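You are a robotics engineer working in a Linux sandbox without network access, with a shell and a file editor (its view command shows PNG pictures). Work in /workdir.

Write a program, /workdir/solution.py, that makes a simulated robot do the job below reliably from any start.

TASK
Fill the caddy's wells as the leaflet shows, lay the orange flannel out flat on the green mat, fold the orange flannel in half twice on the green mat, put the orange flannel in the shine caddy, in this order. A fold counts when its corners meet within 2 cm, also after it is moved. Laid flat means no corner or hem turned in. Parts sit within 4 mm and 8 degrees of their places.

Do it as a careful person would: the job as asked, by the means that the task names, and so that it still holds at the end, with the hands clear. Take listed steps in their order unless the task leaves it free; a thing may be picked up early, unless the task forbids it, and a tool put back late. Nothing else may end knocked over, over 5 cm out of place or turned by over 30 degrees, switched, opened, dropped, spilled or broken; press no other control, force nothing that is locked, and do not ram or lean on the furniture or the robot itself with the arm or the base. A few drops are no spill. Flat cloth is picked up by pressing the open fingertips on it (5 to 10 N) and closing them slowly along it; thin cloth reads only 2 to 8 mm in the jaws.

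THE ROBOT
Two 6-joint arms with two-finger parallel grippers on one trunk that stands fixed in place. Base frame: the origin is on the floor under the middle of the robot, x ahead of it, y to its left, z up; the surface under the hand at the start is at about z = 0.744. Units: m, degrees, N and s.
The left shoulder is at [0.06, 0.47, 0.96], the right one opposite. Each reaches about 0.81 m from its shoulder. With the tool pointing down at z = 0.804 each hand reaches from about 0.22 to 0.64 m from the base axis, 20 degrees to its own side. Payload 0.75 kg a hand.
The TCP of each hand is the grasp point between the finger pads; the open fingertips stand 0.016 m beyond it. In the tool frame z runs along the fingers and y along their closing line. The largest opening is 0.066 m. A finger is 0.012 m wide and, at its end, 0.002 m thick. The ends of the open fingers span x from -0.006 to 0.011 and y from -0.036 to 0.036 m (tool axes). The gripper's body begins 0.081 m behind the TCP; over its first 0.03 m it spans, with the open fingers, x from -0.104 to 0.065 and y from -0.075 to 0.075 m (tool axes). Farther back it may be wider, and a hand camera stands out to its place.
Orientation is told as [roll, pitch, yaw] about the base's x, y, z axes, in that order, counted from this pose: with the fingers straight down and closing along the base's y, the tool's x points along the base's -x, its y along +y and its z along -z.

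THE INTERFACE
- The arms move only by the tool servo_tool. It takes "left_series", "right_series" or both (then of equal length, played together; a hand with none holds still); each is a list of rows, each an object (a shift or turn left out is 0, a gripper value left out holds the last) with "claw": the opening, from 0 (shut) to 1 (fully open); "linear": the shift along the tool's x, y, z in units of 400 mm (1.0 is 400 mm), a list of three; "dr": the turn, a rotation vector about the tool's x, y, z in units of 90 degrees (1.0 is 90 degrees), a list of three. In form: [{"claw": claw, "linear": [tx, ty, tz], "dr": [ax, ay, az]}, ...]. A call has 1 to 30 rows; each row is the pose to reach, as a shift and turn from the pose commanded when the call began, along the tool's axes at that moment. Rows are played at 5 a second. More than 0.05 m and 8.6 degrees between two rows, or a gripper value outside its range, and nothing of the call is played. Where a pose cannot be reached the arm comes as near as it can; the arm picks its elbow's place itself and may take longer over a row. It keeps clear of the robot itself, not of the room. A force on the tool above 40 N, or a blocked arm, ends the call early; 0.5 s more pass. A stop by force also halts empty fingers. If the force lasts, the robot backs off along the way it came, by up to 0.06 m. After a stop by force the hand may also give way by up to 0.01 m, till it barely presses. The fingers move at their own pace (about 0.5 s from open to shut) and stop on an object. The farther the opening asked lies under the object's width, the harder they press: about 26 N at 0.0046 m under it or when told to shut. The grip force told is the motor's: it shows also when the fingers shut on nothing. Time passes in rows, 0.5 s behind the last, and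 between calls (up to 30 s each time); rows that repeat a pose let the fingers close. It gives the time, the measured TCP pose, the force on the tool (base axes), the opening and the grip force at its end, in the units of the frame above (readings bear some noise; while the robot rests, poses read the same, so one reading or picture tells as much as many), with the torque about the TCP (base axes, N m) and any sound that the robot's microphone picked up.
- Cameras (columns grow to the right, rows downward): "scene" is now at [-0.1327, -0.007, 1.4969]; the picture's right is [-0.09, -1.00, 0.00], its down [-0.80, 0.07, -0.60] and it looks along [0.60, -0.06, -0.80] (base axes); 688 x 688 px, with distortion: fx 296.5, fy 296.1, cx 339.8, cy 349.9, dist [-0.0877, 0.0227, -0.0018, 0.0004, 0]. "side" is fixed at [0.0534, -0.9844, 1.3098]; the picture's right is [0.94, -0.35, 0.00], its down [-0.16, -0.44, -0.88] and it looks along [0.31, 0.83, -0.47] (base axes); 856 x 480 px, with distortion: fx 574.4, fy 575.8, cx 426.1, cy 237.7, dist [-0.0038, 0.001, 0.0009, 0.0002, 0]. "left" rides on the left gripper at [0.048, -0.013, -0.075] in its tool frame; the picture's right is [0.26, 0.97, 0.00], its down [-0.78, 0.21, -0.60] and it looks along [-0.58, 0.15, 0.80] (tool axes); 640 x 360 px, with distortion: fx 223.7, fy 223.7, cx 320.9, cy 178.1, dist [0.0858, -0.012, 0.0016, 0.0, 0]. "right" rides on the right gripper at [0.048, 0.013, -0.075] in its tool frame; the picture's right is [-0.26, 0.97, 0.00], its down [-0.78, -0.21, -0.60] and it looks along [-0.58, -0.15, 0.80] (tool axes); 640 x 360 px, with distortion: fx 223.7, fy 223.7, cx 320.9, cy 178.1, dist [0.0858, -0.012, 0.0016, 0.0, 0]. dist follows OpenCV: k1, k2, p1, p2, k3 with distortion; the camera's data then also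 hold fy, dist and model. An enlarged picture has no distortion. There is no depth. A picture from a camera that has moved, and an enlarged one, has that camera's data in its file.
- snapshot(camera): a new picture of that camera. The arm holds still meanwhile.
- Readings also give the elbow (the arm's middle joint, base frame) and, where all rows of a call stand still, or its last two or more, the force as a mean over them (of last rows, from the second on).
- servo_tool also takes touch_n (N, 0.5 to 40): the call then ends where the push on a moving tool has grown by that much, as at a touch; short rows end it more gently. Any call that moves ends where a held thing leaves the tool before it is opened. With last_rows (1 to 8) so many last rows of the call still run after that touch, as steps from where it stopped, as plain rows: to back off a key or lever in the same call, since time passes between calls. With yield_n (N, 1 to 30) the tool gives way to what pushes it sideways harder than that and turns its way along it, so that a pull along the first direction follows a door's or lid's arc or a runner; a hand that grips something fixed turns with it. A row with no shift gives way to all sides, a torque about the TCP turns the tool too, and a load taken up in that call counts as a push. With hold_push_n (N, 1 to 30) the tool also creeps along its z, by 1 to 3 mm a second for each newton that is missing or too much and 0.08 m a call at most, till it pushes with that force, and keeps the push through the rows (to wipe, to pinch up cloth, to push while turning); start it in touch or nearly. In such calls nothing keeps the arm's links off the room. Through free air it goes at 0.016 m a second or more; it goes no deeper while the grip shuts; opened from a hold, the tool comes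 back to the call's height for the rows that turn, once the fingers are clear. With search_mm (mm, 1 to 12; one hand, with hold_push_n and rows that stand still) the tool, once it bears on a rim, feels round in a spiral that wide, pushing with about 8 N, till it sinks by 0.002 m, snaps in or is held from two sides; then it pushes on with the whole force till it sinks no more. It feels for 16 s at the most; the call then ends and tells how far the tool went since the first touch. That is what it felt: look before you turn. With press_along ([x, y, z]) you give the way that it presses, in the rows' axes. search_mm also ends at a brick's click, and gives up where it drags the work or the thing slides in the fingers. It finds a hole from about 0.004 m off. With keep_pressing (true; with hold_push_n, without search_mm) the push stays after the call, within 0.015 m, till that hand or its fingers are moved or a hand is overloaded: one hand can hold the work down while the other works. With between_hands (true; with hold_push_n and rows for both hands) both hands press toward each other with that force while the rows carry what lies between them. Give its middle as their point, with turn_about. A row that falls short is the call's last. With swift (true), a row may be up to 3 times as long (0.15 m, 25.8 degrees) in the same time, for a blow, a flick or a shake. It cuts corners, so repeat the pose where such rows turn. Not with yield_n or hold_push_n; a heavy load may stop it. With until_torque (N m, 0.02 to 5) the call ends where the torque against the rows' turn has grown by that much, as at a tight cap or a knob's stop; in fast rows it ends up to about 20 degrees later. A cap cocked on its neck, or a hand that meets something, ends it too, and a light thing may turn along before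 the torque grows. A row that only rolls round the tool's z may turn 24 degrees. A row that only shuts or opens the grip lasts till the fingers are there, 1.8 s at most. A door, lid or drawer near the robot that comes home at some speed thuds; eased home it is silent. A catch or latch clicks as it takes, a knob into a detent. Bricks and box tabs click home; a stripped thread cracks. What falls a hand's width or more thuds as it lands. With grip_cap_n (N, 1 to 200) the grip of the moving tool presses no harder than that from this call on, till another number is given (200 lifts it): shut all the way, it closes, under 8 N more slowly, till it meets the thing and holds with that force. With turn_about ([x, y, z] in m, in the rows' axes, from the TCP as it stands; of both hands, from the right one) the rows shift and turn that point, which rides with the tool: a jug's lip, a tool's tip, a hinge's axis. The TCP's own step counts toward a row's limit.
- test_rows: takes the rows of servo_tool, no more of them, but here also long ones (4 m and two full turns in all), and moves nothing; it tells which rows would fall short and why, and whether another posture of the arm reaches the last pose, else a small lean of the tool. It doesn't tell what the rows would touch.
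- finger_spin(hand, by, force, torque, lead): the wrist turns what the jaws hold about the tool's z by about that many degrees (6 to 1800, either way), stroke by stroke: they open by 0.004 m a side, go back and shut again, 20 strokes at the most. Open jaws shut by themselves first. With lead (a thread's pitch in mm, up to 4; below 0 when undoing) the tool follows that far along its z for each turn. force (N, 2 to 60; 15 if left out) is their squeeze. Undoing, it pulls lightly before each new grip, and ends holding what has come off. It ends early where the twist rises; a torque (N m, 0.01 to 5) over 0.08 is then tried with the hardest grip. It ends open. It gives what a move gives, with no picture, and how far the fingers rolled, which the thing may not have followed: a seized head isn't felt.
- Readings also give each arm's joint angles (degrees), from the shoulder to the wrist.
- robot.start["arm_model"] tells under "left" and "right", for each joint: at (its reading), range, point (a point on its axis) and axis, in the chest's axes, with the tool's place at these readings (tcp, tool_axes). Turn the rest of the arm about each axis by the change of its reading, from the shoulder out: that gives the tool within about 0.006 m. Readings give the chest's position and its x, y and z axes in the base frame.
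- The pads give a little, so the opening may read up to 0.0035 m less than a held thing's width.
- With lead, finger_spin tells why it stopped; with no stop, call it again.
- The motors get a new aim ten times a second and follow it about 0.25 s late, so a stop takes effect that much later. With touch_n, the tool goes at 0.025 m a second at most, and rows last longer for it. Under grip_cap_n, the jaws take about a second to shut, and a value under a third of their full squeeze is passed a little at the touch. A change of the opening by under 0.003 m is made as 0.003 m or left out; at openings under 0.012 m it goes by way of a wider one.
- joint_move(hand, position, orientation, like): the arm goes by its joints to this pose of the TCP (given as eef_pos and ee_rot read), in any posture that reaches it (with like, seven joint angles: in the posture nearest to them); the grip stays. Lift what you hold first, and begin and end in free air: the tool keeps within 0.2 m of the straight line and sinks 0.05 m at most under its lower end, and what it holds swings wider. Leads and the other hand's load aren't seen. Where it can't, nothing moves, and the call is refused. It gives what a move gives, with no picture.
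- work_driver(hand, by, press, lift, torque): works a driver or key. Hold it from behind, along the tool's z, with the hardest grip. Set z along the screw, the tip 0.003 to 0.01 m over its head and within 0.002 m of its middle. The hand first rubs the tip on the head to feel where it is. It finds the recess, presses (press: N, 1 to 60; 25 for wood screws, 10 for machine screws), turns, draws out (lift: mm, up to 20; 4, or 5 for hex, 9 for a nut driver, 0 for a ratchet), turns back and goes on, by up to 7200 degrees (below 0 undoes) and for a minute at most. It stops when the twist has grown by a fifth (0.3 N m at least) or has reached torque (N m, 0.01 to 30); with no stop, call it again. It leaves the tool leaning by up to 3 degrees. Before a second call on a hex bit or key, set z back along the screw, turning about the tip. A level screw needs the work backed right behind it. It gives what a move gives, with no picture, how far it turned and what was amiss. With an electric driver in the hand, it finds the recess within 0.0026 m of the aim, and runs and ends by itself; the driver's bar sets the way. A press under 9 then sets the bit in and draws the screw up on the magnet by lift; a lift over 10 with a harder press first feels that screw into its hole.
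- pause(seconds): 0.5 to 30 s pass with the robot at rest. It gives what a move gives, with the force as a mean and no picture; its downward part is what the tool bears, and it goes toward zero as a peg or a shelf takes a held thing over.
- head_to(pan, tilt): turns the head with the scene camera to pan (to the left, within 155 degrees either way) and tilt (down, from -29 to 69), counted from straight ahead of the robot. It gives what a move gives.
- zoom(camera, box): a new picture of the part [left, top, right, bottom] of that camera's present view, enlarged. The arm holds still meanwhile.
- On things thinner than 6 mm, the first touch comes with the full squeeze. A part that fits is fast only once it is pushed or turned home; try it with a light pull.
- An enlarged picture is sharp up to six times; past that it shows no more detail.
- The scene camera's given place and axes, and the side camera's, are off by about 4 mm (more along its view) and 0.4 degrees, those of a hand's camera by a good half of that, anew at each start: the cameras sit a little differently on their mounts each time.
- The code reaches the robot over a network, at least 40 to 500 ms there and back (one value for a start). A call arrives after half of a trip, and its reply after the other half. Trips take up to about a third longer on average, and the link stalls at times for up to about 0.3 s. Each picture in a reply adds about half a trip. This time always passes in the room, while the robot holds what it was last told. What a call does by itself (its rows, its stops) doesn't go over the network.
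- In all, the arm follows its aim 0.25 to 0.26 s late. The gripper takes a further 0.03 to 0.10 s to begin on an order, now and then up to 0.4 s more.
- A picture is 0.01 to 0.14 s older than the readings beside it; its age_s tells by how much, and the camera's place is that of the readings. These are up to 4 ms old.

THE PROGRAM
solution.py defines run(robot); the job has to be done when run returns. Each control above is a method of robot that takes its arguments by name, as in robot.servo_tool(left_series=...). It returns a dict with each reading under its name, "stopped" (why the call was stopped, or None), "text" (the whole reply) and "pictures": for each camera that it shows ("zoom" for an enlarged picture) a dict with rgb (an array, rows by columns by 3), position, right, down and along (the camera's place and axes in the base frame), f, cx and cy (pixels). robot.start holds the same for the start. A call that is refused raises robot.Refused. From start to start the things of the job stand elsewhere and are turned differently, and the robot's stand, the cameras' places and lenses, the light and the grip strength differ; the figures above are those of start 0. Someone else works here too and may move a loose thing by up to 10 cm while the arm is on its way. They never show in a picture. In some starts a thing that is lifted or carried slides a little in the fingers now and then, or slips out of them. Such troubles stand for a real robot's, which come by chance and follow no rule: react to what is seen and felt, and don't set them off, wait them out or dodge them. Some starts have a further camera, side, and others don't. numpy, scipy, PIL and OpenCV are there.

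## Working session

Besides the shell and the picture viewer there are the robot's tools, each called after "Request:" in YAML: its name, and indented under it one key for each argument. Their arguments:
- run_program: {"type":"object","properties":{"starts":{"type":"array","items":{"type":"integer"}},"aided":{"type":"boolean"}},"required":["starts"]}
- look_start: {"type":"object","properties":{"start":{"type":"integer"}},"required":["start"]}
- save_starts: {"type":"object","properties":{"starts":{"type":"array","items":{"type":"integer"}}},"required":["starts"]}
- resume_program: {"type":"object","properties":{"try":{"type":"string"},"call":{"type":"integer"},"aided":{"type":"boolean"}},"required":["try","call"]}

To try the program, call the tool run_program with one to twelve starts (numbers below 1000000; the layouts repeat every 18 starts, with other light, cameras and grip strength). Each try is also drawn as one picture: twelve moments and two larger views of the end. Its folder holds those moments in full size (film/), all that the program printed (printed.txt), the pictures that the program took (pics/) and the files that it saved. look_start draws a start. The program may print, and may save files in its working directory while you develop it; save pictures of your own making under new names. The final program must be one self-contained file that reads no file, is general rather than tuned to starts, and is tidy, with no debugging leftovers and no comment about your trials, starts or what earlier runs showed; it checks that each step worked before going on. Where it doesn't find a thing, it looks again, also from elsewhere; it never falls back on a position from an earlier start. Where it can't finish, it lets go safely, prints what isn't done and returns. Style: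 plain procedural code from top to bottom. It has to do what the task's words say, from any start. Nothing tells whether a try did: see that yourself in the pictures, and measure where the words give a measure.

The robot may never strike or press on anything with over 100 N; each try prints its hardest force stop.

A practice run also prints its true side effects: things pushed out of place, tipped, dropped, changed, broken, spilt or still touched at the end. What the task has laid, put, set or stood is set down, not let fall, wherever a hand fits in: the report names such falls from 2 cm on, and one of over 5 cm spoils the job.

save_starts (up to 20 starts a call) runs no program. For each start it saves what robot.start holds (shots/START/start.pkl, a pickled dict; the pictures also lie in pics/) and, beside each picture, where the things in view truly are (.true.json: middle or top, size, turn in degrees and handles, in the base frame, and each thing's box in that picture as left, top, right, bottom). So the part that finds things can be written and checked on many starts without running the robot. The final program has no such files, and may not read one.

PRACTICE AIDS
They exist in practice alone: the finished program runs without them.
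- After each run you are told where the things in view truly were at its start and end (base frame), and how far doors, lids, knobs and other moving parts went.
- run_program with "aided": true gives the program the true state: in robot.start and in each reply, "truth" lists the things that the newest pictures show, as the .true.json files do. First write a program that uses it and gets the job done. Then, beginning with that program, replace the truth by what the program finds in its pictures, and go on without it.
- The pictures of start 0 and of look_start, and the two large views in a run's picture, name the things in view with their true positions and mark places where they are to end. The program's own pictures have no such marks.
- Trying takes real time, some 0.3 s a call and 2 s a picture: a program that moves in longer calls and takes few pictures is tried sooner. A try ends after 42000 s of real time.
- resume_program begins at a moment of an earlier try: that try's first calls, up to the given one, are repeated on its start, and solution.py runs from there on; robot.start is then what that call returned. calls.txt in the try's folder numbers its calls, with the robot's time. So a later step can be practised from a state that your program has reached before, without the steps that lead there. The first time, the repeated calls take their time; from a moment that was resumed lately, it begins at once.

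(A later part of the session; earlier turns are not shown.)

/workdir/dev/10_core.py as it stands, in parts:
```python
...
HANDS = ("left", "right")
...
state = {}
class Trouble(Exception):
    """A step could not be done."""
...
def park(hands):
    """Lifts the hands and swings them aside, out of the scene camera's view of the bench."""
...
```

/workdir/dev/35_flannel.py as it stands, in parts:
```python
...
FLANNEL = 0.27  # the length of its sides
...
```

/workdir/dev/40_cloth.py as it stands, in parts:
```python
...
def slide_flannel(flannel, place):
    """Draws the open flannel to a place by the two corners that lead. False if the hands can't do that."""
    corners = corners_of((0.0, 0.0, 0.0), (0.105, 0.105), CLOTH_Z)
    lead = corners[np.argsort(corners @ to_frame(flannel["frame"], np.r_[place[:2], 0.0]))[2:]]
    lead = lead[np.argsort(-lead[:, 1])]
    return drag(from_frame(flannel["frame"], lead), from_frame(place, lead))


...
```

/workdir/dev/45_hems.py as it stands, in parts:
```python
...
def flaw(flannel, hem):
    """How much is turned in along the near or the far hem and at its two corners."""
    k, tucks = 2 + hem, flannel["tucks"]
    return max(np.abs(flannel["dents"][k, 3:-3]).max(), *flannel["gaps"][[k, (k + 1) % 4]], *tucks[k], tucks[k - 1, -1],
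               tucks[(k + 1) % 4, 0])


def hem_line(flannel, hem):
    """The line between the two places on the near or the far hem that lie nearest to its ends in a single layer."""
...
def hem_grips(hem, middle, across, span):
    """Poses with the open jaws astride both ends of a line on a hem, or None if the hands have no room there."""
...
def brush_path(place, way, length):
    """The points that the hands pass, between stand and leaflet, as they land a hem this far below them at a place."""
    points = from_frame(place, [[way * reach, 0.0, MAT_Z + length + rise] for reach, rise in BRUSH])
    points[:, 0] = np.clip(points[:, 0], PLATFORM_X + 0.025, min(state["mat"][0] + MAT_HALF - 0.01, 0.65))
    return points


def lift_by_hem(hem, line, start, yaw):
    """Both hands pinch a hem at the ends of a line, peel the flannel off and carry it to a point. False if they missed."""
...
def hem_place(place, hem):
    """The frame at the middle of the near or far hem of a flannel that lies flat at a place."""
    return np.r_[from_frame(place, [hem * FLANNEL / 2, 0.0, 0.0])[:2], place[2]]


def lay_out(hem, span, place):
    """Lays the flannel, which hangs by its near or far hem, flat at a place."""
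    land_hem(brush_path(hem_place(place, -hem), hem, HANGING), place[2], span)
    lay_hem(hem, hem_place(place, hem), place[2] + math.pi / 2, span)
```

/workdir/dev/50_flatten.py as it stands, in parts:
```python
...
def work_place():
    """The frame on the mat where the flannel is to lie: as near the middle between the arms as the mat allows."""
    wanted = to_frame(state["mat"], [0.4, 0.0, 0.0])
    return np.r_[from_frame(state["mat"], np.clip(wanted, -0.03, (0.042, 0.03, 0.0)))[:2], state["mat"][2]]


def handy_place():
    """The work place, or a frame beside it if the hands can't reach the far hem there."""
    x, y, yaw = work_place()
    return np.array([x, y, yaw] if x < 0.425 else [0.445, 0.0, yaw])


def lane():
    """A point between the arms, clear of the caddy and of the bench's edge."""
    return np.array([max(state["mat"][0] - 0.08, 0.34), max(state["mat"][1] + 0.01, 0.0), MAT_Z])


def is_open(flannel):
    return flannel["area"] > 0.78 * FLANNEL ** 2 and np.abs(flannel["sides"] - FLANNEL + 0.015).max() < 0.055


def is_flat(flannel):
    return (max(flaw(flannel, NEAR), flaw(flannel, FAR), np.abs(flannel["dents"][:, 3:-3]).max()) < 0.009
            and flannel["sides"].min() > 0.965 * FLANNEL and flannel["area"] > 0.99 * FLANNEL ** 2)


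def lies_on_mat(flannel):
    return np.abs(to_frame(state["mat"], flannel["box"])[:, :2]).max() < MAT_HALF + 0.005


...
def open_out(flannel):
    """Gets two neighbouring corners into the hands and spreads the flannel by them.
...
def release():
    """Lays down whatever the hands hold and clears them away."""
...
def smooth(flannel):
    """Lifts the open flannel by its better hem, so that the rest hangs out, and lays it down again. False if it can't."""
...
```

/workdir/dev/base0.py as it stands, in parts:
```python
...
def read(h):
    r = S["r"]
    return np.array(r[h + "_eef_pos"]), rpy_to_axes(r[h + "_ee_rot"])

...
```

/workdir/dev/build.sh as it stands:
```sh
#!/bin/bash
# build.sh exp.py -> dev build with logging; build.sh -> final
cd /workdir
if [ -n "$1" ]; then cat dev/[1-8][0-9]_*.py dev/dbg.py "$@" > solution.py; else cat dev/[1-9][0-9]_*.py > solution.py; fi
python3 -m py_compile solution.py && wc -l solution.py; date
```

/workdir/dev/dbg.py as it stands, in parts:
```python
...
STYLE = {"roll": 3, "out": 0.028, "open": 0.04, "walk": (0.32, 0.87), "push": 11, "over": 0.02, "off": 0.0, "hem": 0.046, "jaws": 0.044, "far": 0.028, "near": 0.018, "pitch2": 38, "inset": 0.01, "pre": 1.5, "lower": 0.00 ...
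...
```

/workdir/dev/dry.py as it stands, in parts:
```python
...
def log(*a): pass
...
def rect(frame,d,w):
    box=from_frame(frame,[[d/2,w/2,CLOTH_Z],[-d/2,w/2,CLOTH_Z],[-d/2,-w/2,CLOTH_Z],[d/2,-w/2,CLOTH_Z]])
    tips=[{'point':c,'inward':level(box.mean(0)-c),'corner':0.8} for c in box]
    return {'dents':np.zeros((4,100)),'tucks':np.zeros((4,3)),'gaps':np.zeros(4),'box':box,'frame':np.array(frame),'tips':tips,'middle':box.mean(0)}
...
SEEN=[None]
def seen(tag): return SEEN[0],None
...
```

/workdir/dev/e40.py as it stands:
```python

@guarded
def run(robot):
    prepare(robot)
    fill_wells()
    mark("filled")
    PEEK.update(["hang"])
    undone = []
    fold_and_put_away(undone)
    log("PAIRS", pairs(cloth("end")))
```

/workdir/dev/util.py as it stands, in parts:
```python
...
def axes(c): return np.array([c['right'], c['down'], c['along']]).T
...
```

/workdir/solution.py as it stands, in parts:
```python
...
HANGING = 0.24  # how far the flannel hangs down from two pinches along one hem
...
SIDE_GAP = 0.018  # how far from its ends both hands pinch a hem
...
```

```bash
cd /workdir && cat dev/50_flatten.py
```

```text
# ---------------------------------------------------------------- laying the flannel flat

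DIAGONAL = FLANNEL * math.sqrt(2)
BEAK = 0.034  # how far inside a corner it is pinched, across its diagonal
BEAK_WIDTH = 0.04


def work_place():
    """The frame on the mat where the flannel is to lie: as near the middle between the arms as the mat allows."""
    wanted = to_frame(state["mat"], [0.4, 0.0, 0.0])
    return np.r_[from_frame(state["mat"], np.clip(wanted, -0.03, (0.042, 0.03, 0.0)))[:2], state["mat"][2]]


def handy_place():
    """The work place, or a frame beside it if the hands can't reach the far hem there."""
    x, y, yaw = work_place()
    return np.array([x, y, yaw] if x < 0.425 else [0.445, 0.0, yaw])


def lane():
    """A point between the arms, clear of the caddy and of the bench's edge."""
    return np.array([max(state["mat"][0] - 0.08, 0.34), max(state["mat"][1] + 0.01, 0.0), MAT_Z])


def is_open(flannel):
    return flannel["area"] > 0.78 * FLANNEL ** 2 and np.abs(flannel["sides"] - FLANNEL + 0.015).max() < 0.055


def is_flat(flannel):
    return (max(flaw(flannel, NEAR), flaw(flannel, FAR), np.abs(flannel["dents"][:, 3:-3]).max()) < 0.009
            and flannel["sides"].min() > 0.965 * FLANNEL and flannel["area"] > 0.99 * FLANNEL ** 2)


def lies_on_mat(flannel):
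    return np.abs(to_frame(state["mat"], flannel["box"])[:, :2]).max() < MAT_HALF + 0.005


def tip_grip(hand, tip, depth=BEAK, slants=(0, 15, -15, 30, -30, 45, -45, 60, -60)):
    """A pose that raises a ridge along the middle of a tip, or as nearly along it as the arm allows, or None."""
    point = tip["point"] + depth * tip["inward"]
    if np.all(np.abs(to_frame(state["caddy"], point)[:2]) < CADDY_HALF + 0.03):
        return None
    for slant, pitch in itertools.product(slants, (0, 12, 24)):
        facing = bearing(tip["inward"]) + math.radians(slant)
        pose = pressing(hand, point, facing, pitch) if abs(wrapped(facing - bearing(outward(hand, point)))) < 2.6 else None
        if pose is not None and apart({**goals(HANDS), hand: shifted(pose, 0.02 * tip["inward"])}):
            return pose
    return None


def take(hand, tip, pose):
    """Pinches a tip, moving inward as the jaws gather the cloth. Of two corners on each other it tries for the upper one."""
    approach({hand: pose})
    state["slant"][hand] = wrapped(facing_of(hand) - bearing(tip["inward"]))
    taken = pinch({hand: pose}, {hand: 0.015 * tip["inward"]}, BEAK_WIDTH, 7.0)
    log("TAKE", hand, taken, "%.4f" % thickness(hand), "corner %.2f" % tip["corner"], "true %.3f" % np.linalg.norm(cloth_now()[:, :2] - tips_of(hand)[:2], axis=1).min())
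    deeper = tip_grip(hand, tip, BEAK + 0.025)
    if taken and thickness(hand) > 0.0037 and tip["corner"] > 0.4 and deeper is not None:
        let_go([hand])
        taken = pinch({hand: deeper}, {hand: 0.008 * tip["inward"]}, BEAK_WIDTH, 4.0)
        log("RETAKE", hand, taken, "%.4f" % thickness(hand))
    return taken


def trail(hand):
    """Lifts the held flannel till it hangs free and trails it to the left, so that a corner lies farthest behind."""
    point, end = held_point(hand), np.array([lane()[0], 0.31 + 0.6 * lane()[1] if hand == "left" else 0.15, 0.0])
    start = np.array([end[0], max(end[1] - 0.5, state["mat"][1] - 0.13), 0.0])
    facing = -math.pi / 2 + state["slant"][hand] if hand == "left" else math.pi / 2
    rolls = [wrapped(angle - bearing(outward(hand, place))) for angle, place in ((facing_of(hand), point), (facing, start))]
    path = []
    for share, z in ((0.0, 0.86), (0.1, 1.0), (0.3, 1.12), (0.6, 1.13), (1.0, 1.11)):
        place = at_height(point + share * (start - point), z)
        path.append(carrying(hand, place, bearing(outward(hand, place)) + rolls[0] + share * (rolls[1] - rolls[0])))
    follow({hand: path}, step=0.04)
    peek([hand], "hang")
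    follow({hand: [carrying(hand, at_height(start + share * (end - start), MAT_Z + height), facing)
                   for share, height in ((0.3, 0.3), (0.58, 0.23), (0.82, 0.11), (0.93, 0.035), (1.0, 0.012))]}, step=0.03)
    return holding([hand])


def stretch():
    """Lifts what both hands hold and draws it taut. Gives the span, and the hands' turns from the line between them."""
    middle, line = (held_point("left") + held_point("right")) / 2, held_point("left") - held_point("right")
    span, across, high = np.linalg.norm(line), bearing(line), at_height(lane(), 1.03)
    turns = {hand: facing_of(hand) - across for hand in HANDS}
    follow_all([side_by_side(middle + np.array([share, share, rise]) * (high - middle),
                             across + share * wrapped(math.pi / 2 - across), span - 0.01, turns)
                for share, rise in ((0.0, 0.2), (0.1, 0.6), (0.4, 0.95), (0.7, 1.0), (1.0, 1.0))], 0.03)
    for span in np.arange(min(span, 0.3) + 0.005, 0.335, 0.015):
        go(side_by_side(high, math.pi / 2, span, turns))
        reached = np.linalg.norm(tips_of("left") - tips_of("right"))
        if reached < span - 0.01 or not holding(HANDS):
            break
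    log("STRETCH %.3f %.3f" % (span, reached), [opening(hand) for hand in HANDS])
    peek(HANDS, "hang")
    return reached, turns


def spread(length, span, turns):
    """Brings forward what hangs about this long from both hands, so that its lower edge brushes the mat and trails."""
    end = min(state["mat"][0] + MAT_HALF - 0.025, 0.32 + length)
    stages = [(PLATFORM_X + 0.025, length + 0.05), (PLATFORM_X + 0.025, length + 0.025), (end - length + 0.09, length - 0.04),
              (end - 0.06, 0.055), (end - 0.02, 0.025), (end, 0.012)]
    follow_all([side_by_side(np.array([x, lane()[1], MAT_Z + height]), state["mat"][2] + math.pi / 2, span, turns)
                for x, height in stages], 0.03)
    return holding(HANDS)


def next_corner(point, tip):
    """How likely a tip is the corner next to the one that is pinched at a point."""
    line = at_height(point - tip["point"], 0.0)
    angle = abs(wrapped(bearing(line) - bearing(tip["inward"])))
    return (tip["corner"] + 0.02) / (1 + ((np.linalg.norm(line) - 0.242) / 0.025) ** 4 + ((angle - 0.72) / 0.35) ** 4)


def first_tip(flannel):
    """The tip for the left hand to begin with, its grip, and whether the right hand can then take the next corner."""
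    options = []
    for tip in flannel["tips"]:
        pose = tip_grip("left", tip)
        if pose is not None:
            point = tip["point"] + BEAK * tip["inward"]
            partner = max([next_corner(point, second) for second in flannel["tips"]
                           if unit(point - second["point"])[1] > 0.35 and tip_grip("right", second)], default=0.0)
            paired = min(partner, tip["corner"]) > 0.18
            options.append((tip["corner"] + paired * (1 + partner + 0.4 * tip["inward"][0])
                            + np.linalg.norm(tip["point"] - flannel["middle"]), tip, pose, paired))
    return max(options, key=lambda option: option[0], default=(0, None, None, False))[1:]


def off_centre(flannel, tip):
    """The tip, moved along one of its hems if the flannel lies there."""
    for aside in np.outer([0.028, -0.028], np.cross(UP, tip["inward"])):
        point = tip["point"] + 0.023 * tip["inward"] + aside
        if mapped(flannel, "mask", [point + BEAK * tip["inward"] + 0.6 * aside])[0] > 0.5:
            return dict(tip, point=point, corner=0.0)
    return tip


def second_tip(flannel, least):
    """The tip for the right hand and its grip: the next corner if it shows this well, else a place by the farthest tip."""
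    point = held_point("left")
    tips = [tip if next_corner(point, tip) > least else off_centre(flannel, tip) for tip in flannel["tips"]]
    options = [(tip, tip_grip("right", tip)) for tip in tips if tip["point"][1] < point[1] - 0.06]
    return max([option for option in options if option[1] is not None], default=(None, None), key=lambda option: (
        max(next_corner(point, option[0]), least), np.linalg.norm(option[0]["point"] + BEAK * option[0]["inward"] - point)))


def drag_over(hand, flannel, point):
    """Takes the reachable tip that is farthest from a point and trails the flannel by it."""
    for tip in sorted(flannel["tips"], key=lambda tip: -np.linalg.norm(tip["point"] - point) - 0.03 * tip["corner"]):
        pose = tip_grip(hand, tip)
        if pose is not None:
            return take(hand, tip, pose) and trail(hand)
    return False


def fetch(flannel):
    """Pinches the flannel wherever a hand reaches it, well inside its outline, and trails it between the arms."""
    depths = cv2.distanceTransform(flannel["mask"].astype(np.uint8), cv2.DIST_L2, 3)[::8, ::8].ravel()
    for index in np.argsort(-depths)[:np.sum(depths > 12)]:
        point = flannel["grid"][::8, ::8].reshape(-1, 3)[index]
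        hand, in_caddy = "left" if point[1] > 0 else "right", to_frame(state["caddy"], point)
        pose = pressing(hand, point, bearing(outward(hand, point)))
        clear = np.all(np.abs(in_caddy - TRAY_MIDDLE)[:2] < 0.07) or np.any(np.abs(in_caddy[:2]) > CADDY_HALF + 0.03)
        if clear and pose is not None:
            tip = {"point": point, "inward": outward(hand, point), "corner": 0.0}
            return take(hand, tip, pose) and trail(hand)
    raise Trouble("the flannel is out of reach")


def open_out(flannel):
    """Gets two neighbouring corners into the hands and spreads the flannel by them.

    Where none show, the two ends of the trailed flannel spread it as a skew triangle, whose apex is such a corner."""
    tip, pose, paired = first_tip(flannel)
    log("FIRST", None if tip is None else (tip["point"][:2], "%.2f" % tip["corner"]), paired)
    if tip is None:
        fetch(flannel)
        return
    if not take("left", tip, pose) or not (paired or trail("left")):
        return
    if not paired and (tip["corner"] < 0.4 or second_tip(seen("look trailed")[0], 0.3)[0] is None):
        held = held_point("left")
        release()
        if not drag_over("left", seen("look drag")[0], held):
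            return
    for least in (0.0 if paired else 0.3, 0.0):
        tip, pose = second_tip(seen("look held")[0], least)
        log("SECOND", None if tip is None else (tip["point"][:2], "%.2f %.2f" % (tip["corner"], next_corner(held_point("left"), tip))))
        if tip is None or not take("right", tip, pose):
            return
        span, turns = stretch()
        if not holding(HANDS):
            return
        if span < 0.25:
            spread(HANGING + 0.005, span, turns)
            return
        if not spread(DIAGONAL / 2, 0.94 * span, turns):
            return
        let_go(["right"])
        park(["right"])


def release():
    """Lays down whatever the hands hold and clears them away."""
    held = [hand for hand in HANDS if 0.001 < opening(hand) < 0.015]
    if len(held) == 1 and held_point(held[0])[2] > MAT_Z + 0.06:
        park([other(held[0])])
        trail(held[0])
    if held:
        let_go(held)
    park(HANDS)


def smooth(flannel):
    """Lifts the open flannel by its better hem, so that the rest hangs out, and lays it down again. False if it can't."""
    hem = NEAR if flaw(flannel, NEAR) < max(flaw(flannel, FAR), 0.008) else FAR
    line, place = hem_line(flannel, hem), work_place() if hem == NEAR else handy_place()
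    log("SMOOTH", hem, "%.3f %.3f" % (flaw(flannel, NEAR), flaw(flannel, FAR)), line)
    if hem_grips(hem, *line) is None:
        place = handy_place() - [0.008 * hem, 0.0, 0.0]
        log("SLIDE", flannel["frame"], place)
        return np.abs(flannel["frame"] - place)[:2].max() > 0.006 and slide_flannel(flannel, place)
    if lift_by_hem(hem, line, brush_path(hem_place(place, -hem), hem, HANGING)[0], place[2]):
        lay_out(hem, line[2], place)
    return True


def lay_flat():
    """Works on the flannel until it lies flat on the mat, and gives its map."""
    state["slant"] = {hand: 0.0 for hand in HANDS}
    for count in range(STYLE["rounds"]):
        flannel = seen("look round%d" % count)[0]
        if is_flat(flannel) and lies_on_mat(flannel):
            return flannel
        near_by = np.abs(flannel["frame"] - work_place())[1] < 0.04
        if not (is_flat(flannel) and near_by and slide_flannel(flannel, work_place()) or is_open(flannel) and smooth(flannel)):
            open_out(flannel)
        release()
    raise Trouble("the flannel would not lie flat")
```

```bash
cd /workdir && cat dev/60_fold.py dev/70_stow.py dev/80_job.py dev/dbg.py
```

```text
# ---------------------------------------------------------------- folding

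def folding_hand():
    """The hand that makes the second fold, from its own side."""
    return "right" if state["mat"][1] < 0 else "left"


def fold_place():
    """The frame at the middle of the open edge of the doubled flannel: on the mat, where the hands reach it best."""
    room = MAT_HALF - 0.015 - np.array([FLANNEL / 4, FLANNEL / 2, 0.0])
    middle = np.clip(to_frame(state["mat"], [0.38, 0.075 * SIDE[folding_hand()], 0.0]), -room, room)
    return np.r_[from_frame(state["mat"], middle - [FLANNEL / 4, 0, 0])[:2], state["mat"][2]]


def free_hem(place, width):
    """The middle and bearing of the hem that has been laid down at a place, or None if it is not spread there."""
    region = corners_of(np.r_[from_frame(place, [0.04, 0, 0])[:2], place[2]], (0.09, width / 2 + 0.04), CLOTH_Z)
    flannel = map_flannel(scene_zoom(region), region.min(0), region.max(0))
    VIEWS[-1][1]["tag"] = "look free"
    if flannel is None:
        return None
    along = to_frame(place, flannel["grid"])[..., 0]
    flannel["mask"] &= along < along[flannel["mask"]].min() + 0.075
    outline = outline_of(flannel)
    left, right = fit_box(outline)[1:3]
    gap = max(np.linalg.norm(outline - corner, axis=1).min() for corner in (left, right))
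    tucked = np.abs(stripe_depths(flannel, left, right) - FIRST_STRIPE).max()
    log("FREE", np.ravel([to_frame(place, c)[:2] for c in (left, right)]), "gap %.3f" % gap, stripe_depths(flannel, left, right))
    middle, across, length = line_of(left, right)
    return (middle, across) if max(gap, tucked) < 0.01 and abs(length - width) < 0.015 else None


def first_fold(flannel):
    """Both hands take the near hem, lay the flannel down away from the robot and bring that hem back onto the other."""
    line, place = hem_line(flannel, NEAR), fold_place()
    start, span = brush_path(place, FAR, HANGING)[0], line[2]
    if hem_grips(NEAR, *line) is None:
        slide_flannel(flannel, np.r_[max(flannel["frame"][0] + 0.012, work_place()[0]), work_place()[1:]])
        return
    if not lift_by_hem(NEAR, line, start, place[2]):
        return
    for lower in (0.0, 0.007, -0.005, 0.014):
        land_hem([*brush_path(place, FAR, HANGING - lower), from_frame(place, [0.18, 0.0, MAT_Z + 0.108])], place[2], span)
        free = free_hem(place, span + 2 * SIDE_GAP)
        if not holding(HANDS):
            return
        if free is not None:
            mark("free")
            lay_hem(NEAR, *free, span)
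            return
        go(hem_hold(from_frame(place, [0.09, 0.0, start[2]]), place[2] + math.pi / 2, span))
    lay_out(NEAR, span, work_place())


def is_doubled(flannel):
    """Whether the flannel lies folded once on the mat. The upper layer's stripe shows where its hem lies."""
    depths = stripe_depths(flannel, *flannel["box"][1:3])
    log("DOUBLED", depths)
    return (flannel["gaps"].max() < 0.014 and np.abs(flannel["sides"][::2] - FLANNEL - 0.005).max() < 0.016
            and np.abs(flannel["sides"][1::2] - FLANNEL / 2 - 0.005).max() < 0.014
            and np.abs(depths - FIRST_STRIPE - 0.005).max() < 0.018)


def open_corner(flannel):
    """Where the four corners of the twice folded flannel meet, and the way from there to its middle."""
    corner = flannel["box"][1 if folding_hand() == "right" else 2]
    return corner, level(flannel["box"].mean(0) - corner)


def second_fold(flannel):
    """One hand pinches both layers of the short hem on its side, near the open corner, and carries it onto the other."""
    hand = folding_hand()
    corner, closed, target, beside = (flannel["box"][k] for k in ((2, 3, 1, 0) if hand == "right" else (1, 0, 2, 3)))
    start, end = corner + 0.04 * unit(closed - corner), target + 0.04 * unit(beside - target)
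    way, facing = level(end - start), bearing(closed - corner)
    pose = pressing(hand, start + (HEM - HEM_WIDTH / 2) * way, facing)
    if pose is None:
        return
    approach({hand: pose})
    if not pinch({hand: pose}, {hand: (HEM_WIDTH / 2 + 0.001) * way}, HEM_WIDTH, 10.0, [hand], 0.02 * UP + 0.015 * way):
        let_go([hand])
        return
    log("THICK", thickness(hand))

    def over(share, height, beyond=0.0):
        point = (1 - share) * (start + HEM * way) + share * (end - 0.035 * way) + beyond * way
        return carrying(hand, at_height(point, MAT_Z + height), facing)

    follow({hand: [over(0.25, 0.068), over(0.45, 0.095), over(0.6, 0.09), over(0.8, 0.062), over(0.95, 0.032), over(1.0, 0.018)]}, step=0.015)
    settle([hand], 0.001, 2)
    go({hand: over(1.0, 0.012)})
    peek([hand], "laid")
    go({hand: over(1.0, 0.012, HEM_WIDTH / 2)}, step=0.004, jaws=HEM_WIDTH)
    follow({hand: [over(1.0, 0.012, HEM_WIDTH / 2 + 0.02), over(1.0, 0.012, HEM_WIDTH / 2 + 0.04)]}, step=0.007)
    peek([hand], "swept")
    go({hand: over(1.0, 0.08, HEM_WIDTH / 2 + 0.04)}, step=0.02)
    park([hand])
    flannel = seen("look carried")[0]
    corner, inward = open_corner(flannel)
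    pat("right", corner + 0.028 * inward, bearing(outward("right", corner)))


def is_quartered(flannel):
    return flannel["gaps"].max() < 0.018 and np.abs(flannel["sides"] - FLANNEL / 2 - 0.005).max() < 0.02


# ---------------------------------------------------------------- putting the flannel in the caddy

TRAY_MIDDLE = np.array([0.04, 0.0, 0.0])  # in the caddy's frame
TRAY_HALF = np.array([0.0975, 0.115])
STOW_WAY = heading(-math.pi / 4)  # from the middle of the tray toward the flannel's corners, in the caddy's frame
STRADDLE = 0.026  # how far inside its open corner the folded flannel is gripped


def covered(point):
    """The share of the mat round a point that the flannel covers, as the scene camera sees it."""
    view = scene_zoom(corners_of(np.r_[point[:2], 0.0], (0.06, 0.06), CLOTH_Z))
    VIEWS[-1][1]["tag"] = "look near"
    return np.mean(tints_at(view, level_grid(point - 0.012, point + 0.012, CELL, CLOTH_Z))[0] > 0.6)


def flannel_in_tray():
    """The points that the folded flannel covers in the caddy's frame, or None if it doesn't lie within the tray."""
    view = find_caddy([])
    VIEWS[-1][1]["tag"] = "look tray"
    grid = level_grid(TRAY_MIDDLE[:2] - TRAY_HALF - 0.01, TRAY_MIDDLE[:2] + TRAY_HALF + 0.03, CELL, TRAY_Z + 0.01)
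    red, _, blue = np.moveaxis(sample(log_colours(view), project(view, from_frame(state["caddy"], grid))), -1, 0)
    glow = 1.5 * red - 0.5 * blue
    glow -= np.percentile(glow, 92)
    found = patches(opened(glow > -0.33, 5), 0.15 * FLANNEL ** 2 / CELL ** 2)
    points = grid[filled(found[0])] if found else None
    if points is not None:
        log("TRAY area %.2f" % (len(points) * CELL ** 2 / FLANNEL ** 2), np.abs(points - TRAY_MIDDLE)[:, :2].max(0), cv2.minAreaRect(points[:, :2].astype(np.float32))[1])
    if points is None or max(cv2.minAreaRect(points[:, :2].astype(np.float32))[1]) > 0.19:
        return None
    return points if np.all(np.abs(points - TRAY_MIDDLE)[:, :2] < TRAY_HALF + 0.015) else None


def take_packet(flannel, facing, push):
    """The right hand takes all four corners between its fingers. False, with the hand clear, if a layer stays behind."""
    corner, inward = open_corner(flannel)
    pose = pressing("right", corner + STRADDLE * inward, facing)
    if pose is None:
        return False
    approach({"right": pose})
    if pinch({"right": pose}, {"right": np.zeros(3)}, FULL_OPENING, push, ["right"]):
        go({"right": pose}, 0.042 * UP + 0.022 * inward, step=0.012)
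        share = covered(corner + 0.01 * inward)
        log("THICK", thickness("right"), share); cloth("up")
        if share < 0.1:
            return True
        go({"right": pose}, 0.01 * UP, step=0.012)
    let_go(["right"])
    pat("right", corner + 0.02 * inward, facing)
    return False


def stow(flannel, push):
    """Trails the folded flannel into the tray by its corners. False if the right hand did not get them."""
    corner, inward = open_corner(flannel)
    backward = math.pi * (folding_hand() == "right")
    if not take_packet(flannel, bearing(inward) + backward, push):
        return False
    facing = state["caddy"][2] + bearing(-STOW_WAY) + backward

    def over_tray(reach, height):
        return carrying("right", from_frame(state["caddy"], TRAY_MIDDLE + reach * STOW_WAY + (TRAY_Z + height) * UP), facing)

    above = carrying("right", at_height(corner + 0.11 * inward, MAT_Z + 0.15), facing_of("right"))
    follow({"right": [above, shifted(above, 0.09 * UP), over_tray(-0.1, 0.24)]}, step=0.025)
    peek(["right"], "hang")
    follow({"right": [over_tray(*stage) for stage in ((-0.1, 0.19), (-0.05, 0.15), (0.01, 0.1), (0.05, 0.05), (0.067, 0.02), (0.07, 0.01))]}, step=0.015)
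    peek(["right"], "laid")
    set_jaws({"right": 0.045}, 5)
    go(goals(["right"]), 0.12 * UP, step=0.015)
    return True


def put_away(flannel):
    """Puts the twice folded flannel in the tray and presses its corners down. False if it has come undone."""
    for push in (11.0, 14.0, 17.0):
        find_caddy([])
        stowed = stow(flannel, push)
        park(HANDS)
        if stowed:
            points = flannel_in_tray()
            cloth("stowed"); log("PAIRS", pairs(cloth_now())); mark("stowed")
            if points is not None:
                corner = points[np.argsort(points @ STOW_WAY)[-60:]].mean(0)
                pat("right", from_frame(state["caddy"], corner - 0.015 * STOW_WAY), state["caddy"][2] + bearing(STOW_WAY))
                park(HANDS)
            return points is not None and flannel_in_tray() is not None
        flannel = seen("look missed")[0]
        if not is_quartered(flannel):
            break
    return False


# ---------------------------------------------------------------- the job

def carry_out(step, flannel, as_before, as_wanted):
    """Repeats a step while the flannel still lies as before. Gives its map once it lies as wanted, else None."""
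    for _ in range(4):
        step(flannel)
        release()
        flannel = seen("look " + step.__name__)[0]
        if as_wanted(flannel):
            return flannel
        if not as_before(flannel):
            break
    return None


def fold_and_put_away(undone):
    """Lays the flannel flat, folds it twice and puts it in the caddy. Where a step spoils it, all begins again."""
    for _ in range(STYLE["tries"]):
        undone[:] = STEPS[1:]
        flannel = lay_flat()
        undone[:] = STEPS[2:]
        flannel = carry_out(first_fold, flannel, is_flat, is_doubled)
        flannel = flannel and carry_out(second_fold, flannel, is_doubled, is_quartered)
        if flannel:
            undone[:] = STEPS[3:]
            if put_away(flannel):
                undone.clear()
                return
    raise Trouble("the folds did not hold")


STEPS = ("fill the caddy's wells", "lay the flannel flat on the mat", "fold it twice", "put it in the caddy")


import pickle, time, copy, base64, zlib
CALLS = []
VIEWS = []
MARKS = {}
BASE = [0]
_command = command
def command(name, **arguments):
    try:
        reply = _command(name, **arguments)
    except state["robot"].Refused as e:
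        log("REFUSED", name, str(e)[:200]); raise
    if reply.get("truth"):
        state.setdefault("truth", {}).update({t["name"]: t for t in reply["truth"]})
    CALLS.append((name, arguments, {k: v for k, v in reply.items() if k not in ("pictures",)}))
    if reply.get("stopped"): log("STOPPED", name, str(reply["stopped"])[:150])
    for m in re.findall(r"\w+ hand out of reach.*", reply.get("text", "")): log("SHORT", m[:5], m[55:160])
    return reply
def _keep(f):
    def g(*a, **k):
        v = f(*a, **k); VIEWS.append((len(CALLS), dict({k: x for k, x in v.items() if k != "rgb"}, truth=dict(state.get("truth", {}))))); return v
    return g
hand_view, scene_zoom, scene_view = _keep(hand_view), _keep(scene_zoom), _keep(scene_view)
def log(*a):
    with np.printoptions(precision=4, suppress=True, linewidth=250), open("log.txt", "a") as f:
        print(BASE[0] + len(CALLS), "t%.0f" % state["readings"]["clock"], *a, file=f)
def thing(name):
    return state.get("truth", {}).get(name) or [t for t in state["robot"].start["truth"] if t["name"] == name][0]
def show(hand, tag=""):
    p, R = hand_pose(hand); g, G = state["goal"][hand]; r = state["readings"]
    log(tag, hand, p, "miss", np.round((p - g) * 1000, 1), np.round(np.degrees(turn_between(G, R)), 1), "F", r[hand + "_wrist_force"], "w", r[hand + "_grip_width"], r[hand + "_finger_force"])
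def _plain():
    s = {k: v for k, v in state.items() if k not in ("robot", "lens", "readings")}
    s["lens"] = dict({k: v for k, v in state["lens"].items() if k not in ("rgb", "colours")}, shape=state["lens"]["rgb"].shape)
    s["readings"] = {k: v for k, v in state["readings"].items() if k not in ("pictures", "text", "truth")}
    return copy.deepcopy(s)
def mark(name):
    MARKS[name] = (BASE[0] + len(CALLS), _plain()); log("MARK", name); dump()
def restore(robot):
    n, s = pickle.loads(zlib.decompress(base64.b64decode(SAVED)))
    BASE[0] = n; state["push"] = {h: 0.0 for h in HANDS}; state["astray"] = set(); state.update(s); state["robot"] = robot
    state["lens"]["rgb"] = np.zeros(state["lens"]["shape"], np.uint8)
    log("RESTORED", robot.start.get("clock"))
def dump():
    pickle.dump((CALLS, VIEWS, _plain()), open("log.pkl", "wb")); pickle.dump(MARKS, open("marks.pkl", "wb"))
def guarded(f):
    def run(robot):
        try:
            f(robot)
        except Exception:
            import traceback
            log(traceback.format_exc()); print(traceback.format_exc()[-400:])
        dump()
    return run
def prepare(robot):
    begin(robot)
    key = tuple(round(float(v), 2) for v in (state["lens"]["f"], state["lens"]["cx"]))
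    known = [v for k, v in pickle.loads(zlib.decompress(base64.b64decode(CACHE))).items() if k[-2:] == key]
    park(HANDS)
    if known:
        state.update(known[0])
        for hand in HANDS: state["goal"][hand] = hand_pose(hand)
        log("cached calibration")
    else:
        survey()
        for hand in HANDS:
            calibrate(hand); park([hand])
        mark("calibrated")
def cloth(tag=""):
    t = thing("orange flannel"); c = np.array(t["own_corners"])
    log("CLOTH", tag, t["lies_open"], t["own_corners"], "top", t["top_z"], "sides", np.linalg.norm(c - np.roll(c, 1, 0), axis=1))
    return c + np.r_[state["mat"][:2] - thing("green mat")["top"][:2], 0]
def cloth_now():
    return np.array(thing("orange flannel")["own_corners"])
def look(tag, centre=None, r=0.22):
    m = state["mat"] if centre is None else centre
    scene_zoom(corners_of([m[0], m[1], 0], (r, r), MAT_Z if centre is None else centre[2]))
    return cloth(tag)
STYLE = {"roll": 3, "out": 0.028, "open": 0.04, "walk": (0.32, 0.87), "push": 11, "over": 0.02, "off": 0.0, "hem": 0.046, "jaws": 0.044, "far": 0.028, "near": 0.018, "pitch2": 38, "inset": 0.01, "pre": 1.5, "lower": 0.005, "way": 15, "stow": 0.03, "pitch": 10, "drag": 0.05, "tilt": 30, "gather": 0.015, "ungather": 0.025, "rounds": 9, "tries": 1}
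PEEK = set()
def pairs(c): return np.round(1000 * np.sort([np.linalg.norm(a - b) for i, a in enumerate(c) for b in c[:i]]))
def seen(tag):
    f = look_at_flannel(); VIEWS[-1][1]["tag"] = tag
    c = cloth("%s A %.3f S %s G %s N %.0f F %.0f" % (tag, f["area"] / FLANNEL ** 2, np.round(f["sides"] * 1000), np.round(f["gaps"] * 1000), 1000 * flaw(f, NEAR), 1000 * flaw(f, FAR)))
    mark(tag + "." * sum(k.rstrip(".") == tag for k in MARKS))
    if "fold" in tag or "carried" in tag or "missed" in tag: log("PAIRS", pairs(c))
    return f, c
def peek(hands, tag):
    for hand in hands:
        if tag in ("push", "shut", "up", "laid", "opened", "swept"):
            r = state["readings"]; g = state["goal"][hand]
            log("  ", tag, hand, tips_of(hand), "miss", np.round((hand_pose(hand)[0] - g[0]) * 1000, 1), "lean %.0f" % math.degrees(math.acos(min(-g[1][2, 2], 1))), "Fz", r[hand + "_wrist_force"][2], "w", r[hand + "_grip_width"], r[hand + "_finger_force"])
        if tag in PEEK and tag not in ("hang", "laid"): hand_view(hand, (140, 30, 500, 270)); VIEWS[-1][1]["tag"] = "s " + tag + " " + hand
    if tag in ("down", "opened") and "both" in PEEK:
        state["lens"] = state["lens"]; scene_zoom(corners_of([0.38, 0, 0], (0.01, 0.01), MAT_Z)); cloth(tag)
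    if tag in PEEK and tag in ("hang", "laid"):
        m = np.mean([tips_of(h) for h in hands], 0); m[2] = (m[2] + MAT_Z) / 2
        scene_zoom(corners_of([m[0], m[1], 0], (0.2, 0.2), m[2])); VIEWS[-1][1]["tag"] = "look " + tag; cloth(tag)
```

```bash
cd /workdir && cat dev/dry.py | head -80 && python3 - <<'E'
import re
p='dev/50_flatten.py'; s=open(p).read()
a=s.index('def handy_place():'); b=s.index('def lane():')
s=s[:a]+'''def handy_place(hem):
    """The frame nearest to the work place at which both hands reach the near or the far hem with room to spare."""
    x, y, yaw = work_place()
    for inward, share in sorted(itertools.product(np.arange(0, 0.05, 0.008), (1.0, 0.6, 0.3, 0.0)),
                                key=lambda option: 3 * option[0] + abs(y) * (1 - option[1])):
        if hem_grips(hem, hem_place([x - hem * (inward - 0.008), y * share, yaw], hem), yaw + math.pi / 2,
                     FLANNEL - 2 * SIDE_GAP - 0.03 * (hem == FAR)) is not None:
            return np.array([x - hem * inward, y * share, yaw])
    return work_place()


'''+s[b:]
a=s.index('def smooth(flannel):')
s=s[:a]+'''def smooth(flannel, hem):
    """Lifts the open flannel by a hem, so that the rest hangs out, and lays it down again. False if the hands can't."""
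    line, place = hem_line(flannel, hem), handy_place(hem)
    log("SMOOTH", hem, "%.3f %.3f" % (flaw(flannel, NEAR), flaw(flannel, FAR)), line, place)
    if hem_grips(hem, *line) is None:
        log("SLIDE", flannel["frame"], place)
        if not slide_flannel(flannel, place - [0.004 * hem, 0.0, 0.0]):
            return False
        park(HANDS)
        line = hem_line(seen("look slid")[0], hem)
        if hem_grips(hem, *line) is None:
            return False
    if lift_by_hem(hem, line, brush_path(hem_place(place, -hem), hem, HANGING)[0], place[2]):
        lay_out(hem, line[2], place)
    return True


def lay_flat():
    """Works on the flannel until it lies flat on the mat, and gives its map."""
    state["slant"], passes = {hand: 0.0 for hand in HANDS}, []
    for count in range(STYLE["rounds"]):
        flannel = seen("look round%d" % count)[0]
        if is_flat(flannel) and lies_on_mat(flannel):
            return flannel
        better = NEAR if flaw(flannel, NEAR) < max(flaw(flannel, FAR), 0.008) else FAR
        passes.append(-better if passes[-2:] == [better, better] else better)
        if is_flat(flannel) and abs(flannel["frame"][1] - work_place()[1]) < 0.04 and slide_flannel(flannel, work_place()):
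            passes.pop()
        elif not (is_open(flannel) and len(passes) < 7 and smooth(flannel, passes[-1])):
            passes.clear()
            open_out(flannel)
        release()
    raise Trouble("the flannel would not lie flat")
'''
open(p,'w').write(s)
p='dev/60_fold.py'; s=open(p).read()
s=s.replace('slide_flannel(flannel, np.r_[max(flannel["frame"][0] + 0.012, work_place()[0]), work_place()[1:]])','slide_flannel(flannel, handy_place(NEAR) + [0.004, 0.0, 0.0])')
s=s.replace('lay_out(NEAR, span, work_place())','lay_out(NEAR, span, handy_place(NEAR))')
open(p,'w').write(s)
E
```

```text
# kinematic dry run of the cloth steps on all mats
exec(open('/workdir/dev/load.py').read())
exec([l for l in open('/workdir/dev/dbg.py') if l.startswith('STYLE')][0])
def log(*a): pass
def peek(*a): pass
def show(*a): pass
def mark(*a): pass
def cloth(*a): pass
def cloth_now(): return np.zeros((4,3))
TRACE=[]; W={h:0.066 for h in HANDS}; CLASH=[]
def play(aims, claws=None, **o):
    for h,p in aims.items():
        for pose in p: TRACE.append((h,joints_of(h,*pose),pose))
        state['aim'][h]=p[-1]
        if claws and h in claws: W[h]=max(claws[h][-1]*FULL_OPENING,0.003)
    CLASH.append(not apart(state['goal']))
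    return {'stopped':None}
def hand_pose(h): return state['goal'][h]
def opening(h): return W[h]
def thickness(h): return 0.0036
def reset_aim(h): pass
def take_stock(h): pass
def covered(p): return 0
_carrying=carrying; SHORT=[]
def carrying(hand, point, *a, **k):
    p=_carrying(hand, point, *a, **k); SHORT.append(np.linalg.norm(p[0]+p[1]@FINGERTIP-point)); return p
def setup(n, seed=0):
    t=truth_of(n); m=t['green mat']['top']; rng=np.random.default_rng(seed)
    state.update(mat=np.array([m[0],m[1],0.0]),caddy=np.array([m[0]-.01,m[1]-.325,0.0]),errors={h:np.r_[rng.normal(0,.03,6)*(seed>0),np.zeros(24)] for h in HANDS},trim={h:np.zeros(6) for h in HANDS},going={h:np.zeros(6) for h in HANDS},goal={},aim={},slant={h:0. for h in HANDS},push={h:0. for h in HANDS},astray=set())
    for h in HANDS:
        W[h]=0.066
        f=math.radians(35)*SIDE[h]; state['goal'][h]=state['aim'][h]=(at_height(SHOULDER[h]+.27*heading(f),1.06),tool_axes(f))
def report(tag):
    out=''
    for h in HANDS:
        q=np.degrees([x[1] for x in TRACE if x[0]==h])
        if len(q): out+=' %s q2<%3.0f q4 %4.0f..%3.0f q5 %3.0f..%3.0f q6 %4.0f..%3.0f j%3.0f x%.3f'%(h[0],q[:,1].max(),q[:,3].min(),q[:,3].max(),q[:,4].min(),q[:,4].max(),q[:,5].min(),q[:,5].max(),np.abs(np.diff(q,axis=0)).max(),min(x[2][0][0] for x in TRACE if x[0]==h))
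    print(tag,out,'short %.0f'%(1000*max(SHORT,default=0)),'clash',sum(CLASH)); TRACE.clear(); SHORT.clear(); CLASH.clear()
def rect(frame,d,w):
    box=from_frame(frame,[[d/2,w/2,CLOTH_Z],[-d/2,w/2,CLOTH_Z],[-d/2,-w/2,CLOTH_Z],[d/2,-w/2,CLOTH_Z]])
    tips=[{'point':c,'inward':level(box.mean(0)-c),'corner':0.8} for c in box]
    return {'dents':np.zeros((4,100)),'tucks':np.zeros((4,3)),'gaps':np.zeros(4),'box':box,'frame':np.array(frame),'tips':tips,'middle':box.mean(0)}
def free_hem(place,width): return from_frame(place,[0,0,CLOTH_Z]),place[2]+math.pi/2
_pr=pressing; PIT=[]
def pressing(hand,point,facing,pitch=0,*a):
    p=_pr(hand,point,facing,pitch,*a); PIT.append(None if p is None else round(np.degrees(attitude(p[1])[1])@heading(facing))); return p
def quarter():
    x,y,yaw=fold_place(); return rect((x+.0675,y-SIDE[folding_hand()]*.0675,yaw),.135,.135)
SEEN=[None]
def seen(tag): return SEEN[0],None
MATS=(0,1,2,3,6,11,5,12,14,16)
if __name__=='__main__':
  for name in sys.argv[2:]:
    for n in MATS:
        setup(n,int(sys.argv[1]))
        try:
            if name=='f1': first_fold(rect(work_place(),.27,.27))
            if name=='near': smooth(rect(handy_place(),.27,.27))
            if name in('far','farw'): f=rect(handy_place() if name=='far' else work_place(),.27,.27); f['gaps'][1]=.02; smooth(f)
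            if name=='f2': x,y,yaw=fold_place(); SEEN[0]=quarter(); second_fold(rect((x+.0675,y,yaw),.135,.27))
            if name=='stow': stow(quarter(),11)
            if name=='pair': SEEN[0]=rect((.38,.05,0.1),.27,.27); open_out(SEEN[0]); release()
            park(HANDS)
        except Exception as e:
            import traceback; print('ERR',traceback.format_exc()[-300:])
        report('%s %2d %s'%(name,n,PIT[-4:])); PIT.clear()
```

```bash
cd /workdir && python3 - <<'E'
p='dev/dry.py'; s=open(p).read()
s=s.replace("if name=='near': smooth(rect(handy_place(),.27,.27))","if name=='near': SEEN[0]=rect(handy_place(NEAR),.27,.27); print(handy_place(NEAR).round(3),smooth(rect(handy_place(FAR),.27,.27),NEAR),end=' ')")
s=s.replace("if name in('far','farw'): f=rect(handy_place() if name=='far' else work_place(),.27,.27); f['gaps'][1]=.02; smooth(f)","if name=='far': SEEN[0]=rect(handy_place(FAR),.27,.27); print(handy_place(FAR).round(3),smooth(rect(handy_place(NEAR),.27,.27),FAR),end=' ')")
open(p,'w').write(s)
E
time python3 dev/dry.py 0 near far 2>&1 | cut -c1-230
```

```text
[ 0.4   -0.105  0.   ] True near  0 [14, 14, 14, 14]  l q2< 58 q4  -14..  0 q5  32.. 95 q6   -0.. 55 j 13 x0.223 r q2< 52 q4   -0.. 28 q5  22.. 96 q6  -72..  0 j 11 x0.264 short 0 clash 0
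[ 0.465 -0.105  0.   ] True near  1 [14, 14, 14, 14]  l q2< 63 q4  -22..  0 q5  30.. 94 q6   -0.. 67 j 11 x0.261 r q2< 55 q4   -0.. 24 q5  28.. 93 q6  -75..  0 j 12 x0.278 short 0 clash 0
[ 0.415 -0.105  0.   ] True near  2 [14, 14, 14, 14]  l q2< 61 q4  -17..  0 q5  33.. 91 q6   -0.. 60 j 13 x0.233 r q2< 53 q4   -0.. 27 q5  23.. 96 q6  -73..  0 j 12 x0.279 short 0 clash 0
[ 0.415 -0.055  0.   ] True near  3 [14, 14, 14, 14]  l q2< 58 q4  -16..  0 q5  33.. 92 q6   -0.. 61 j 15 x0.249 r q2< 54 q4   -0.. 24 q5  24.. 94 q6  -67..  0 j 16 x0.278 short 0 clash 0
[ 0.415 -0.005  0.   ] True near  6 [14, 14, 14, 14]  l q2< 56 q4  -18..  0 q5  28.. 93 q6   -0.. 64 j 12 x0.269 r q2< 55 q4   -0.. 19 q5  27.. 96 q6  -64..  0 j 11 x0.273 short 0 clash 0
[0.415 0.    0.   ] True near 11 [14, 14, 14, 14]  l q2< 55 q4  -18..  0 q5  28.. 92 q6   -0.. 64 j 11 x0.271 r q2< 55 q4   -0.. 18 q5  28.. 92 q6  -64..  0 j 11 x0.271 short 0 clash 0
[0.415 0.035 0.   ] True near  5 [14, 14, 14, 14]  l q2< 54 q4  -22..  0 q5  25.. 96 q6   -0.. 66 j 15 x0.278 r q2< 56 q4   -0.. 16 q5  31.. 93 q6  -62..  0 j 14 x0.257 short 0 clash 0
[ 0.4   -0.055  0.   ] True near 12 [14, 14, 14, 14]  l q2< 56 q4  -14..  0 q5  31.. 92 q6   -0.. 57 j 16 x0.239 r q2< 53 q4   -0.. 24 q5  23.. 98 q6  -64..  0 j 13 x0.264 short 0 clash 0
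[0.395 0.035 0.   ] True near 14 [14, 14, 14, 14]  l q2< 58 q4  -22..  0 q5  23.. 95 q6   -0.. 60 j 11 x0.259 r q2< 67 q4   -1.. 15 q5  29.. 92 q6  -53..  6 j 12 x0.243 short 0 clash 0
[0.465 0.    0.   ] True near 16 [14, 14, 14, 14]  l q2< 58 q4  -18..  0 q5  30.. 94 q6   -0.. 68 j 13 x0.278 r q2< 58 q4   -0.. 18 q5  30.. 94 q6  -68..  0 j 13 x0.278 short 0 clash 0
[ 0.4   -0.063  0.   ] True far  0 [38, 14, 38, 14]  l q2< 75 q4  -44..  0 q5  46.. 89 q6   -0.. 81 j 11 x0.203 r q2< 60 q4   -0.. 17 q5  48.. 89 q6  -77..  0 j  7 x0.204 short 0 clash 0
[ 0.441 -0.     0.   ] True far  1 [22, 22, 22, 22]  l q2< 74 q4  -23..  0 q5  29.. 92 q6   -0.. 72 j 11 x0.218 r q2< 74 q4   -4.. 23 q5  49.. 92 q6  -72.. 13 j 12 x0.218 short 0 clash 0
[ 0.415 -0.063  0.   ] True far  2 [28, 14, 28, 14]  l q2< 74 q4  -30..  0 q5  47.. 92 q6   -0.. 71 j 12 x0.203 r q2< 63 q4   -0.. 16 q5  45.. 89 q6  -71..  0 j  7 x0.204 short 0 clash 0
[ 0.415 -0.055  0.   ] True far  3 [26, 14, 26, 14]  l q2< 74 q4  -27..  0 q5  53.. 96 q6   -0.. 70 j 11 x0.203 r q2< 64 q4   -0.. 16 q5  51.. 89 q6  -70..  0 j  7 x0.204 short 0 clash 0
[ 0.415 -0.005  0.   ] True far  6 [14, 14, 14, 14]  l q2< 72 q4  -14..  0 q5  55.. 89 q6   -0.. 63 j 12 x0.204 r q2< 70 q4   -0.. 14 q5  54.. 89 q6  -64..  0 j 11 x0.204 short 0 clash 0
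[0.415 0.    0.   ] True far 11 [14, 14, 14, 14]  l q2< 71 q4  -14..  0 q5  54.. 89 q6   -0.. 63 j 12 x0.204 r q2< 71 q4   -0.. 14 q5  54.. 89 q6  -63..  0 j 12 x0.204 short 0 clash 0
[0.415 0.035 0.   ] True far  5 [14, 18, 14, 18]  l q2< 66 q4  -15..  0 q5  52.. 89 q6   -0.. 68 j  8 x0.204 r q2< 74 q4   -0.. 17 q5  57.. 92 q6  -63..  0 j 12 x0.204 short 0 clash 0
[ 0.4   -0.055  0.   ] True far 12 [18, 14, 18, 14]  l q2< 74 q4  -17..  0 q5  57.. 92 q6   -0.. 60 j 12 x0.203 r q2< 61 q4   -0.. 16 q5  49.. 89 q6  -70..  0 j  7 x0.204 short 0 clash 0
[0.355 0.035 0.   ] True far 14 [14, 14, 14, 14]  l q2< 56 q4  -17.. 11 q5  29.. 89 q6  -42.. 68 j  7 x0.204 r q2< 64 q4  -10.. 14 q5  37.. 89 q6  -58.. 46 j  7 x0.203 short 0 clash 0
[0.441 0.    0.   ] True far 16 [22, 22, 22, 22]  l q2< 74 q4  -23..  4 q5  34.. 92 q6  -18.. 72 j 11 x0.218 r q2< 74 q4   -4.. 23 q5  34.. 92 q6  -72.. 18 j 11 x0.218 short 0 clash 0
real	0m31.467s
user	0m30.456s
sys	0m0.217s
```

```bash
cd /workdir && python3 - <<'E'
p='dev/50_flatten.py'; s=open(p).read()
old=s[s.index('        if hem_grips(hem, hem_place([x - hem'):s.index('            return np.array([x - hem * inward')]
new='''        grips = hem_grips(hem, hem_place([x - hem * (inward - 0.008), y * share, yaw], hem), yaw + math.pi / 2,
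                          FLANNEL - 2 * SIDE_GAP - 0.03 * (hem == FAR))
        if grips is not None and all(axes[2, 2] < -0.9 for _, axes in grips.values()):
'''
s=s.replace(old,new); open(p,'w').write(s)
E
python3 dev/dry.py 0 far 2>&1 | cut -c1-70; dev/build.sh dev/_cache.py dev/e40.py
```

```text
[ 0.4   -0.032  0.   ] True far  0 [38, 14, 38, 14]  l q2< 75 q4  -44.
[ 0.425 -0.     0.   ] True far  1 [14, 14, 14, 14]  l q2< 74 q4  -19.
[ 0.407 -0.032  0.   ] True far  2 [14, 14, 14, 14]  l q2< 74 q4  -17.
[ 0.415 -0.016  0.   ] True far  3 [26, 14, 26, 14]  l q2< 74 q4  -27.
[ 0.415 -0.005  0.   ] True far  6 [14, 14, 14, 14]  l q2< 72 q4  -14.
[0.415 0.    0.   ] True far 11 [14, 14, 14, 14]  l q2< 71 q4  -14..  
[0.415 0.021 0.   ] True far  5 [14, 18, 14, 18]  l q2< 68 q4  -15..  
[ 0.4   -0.033  0.   ] True far 12 [18, 14, 18, 14]  l q2< 74 q4  -17.
[0.355 0.035 0.   ] True far 14 [14, 14, 14, 14]  l q2< 56 q4  -17.. 1
[0.425 0.    0.   ] True far 16 [14, 14, 14, 14]  l q2< 73 q4  -14..  
2380 solution.py
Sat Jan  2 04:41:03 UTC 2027
```

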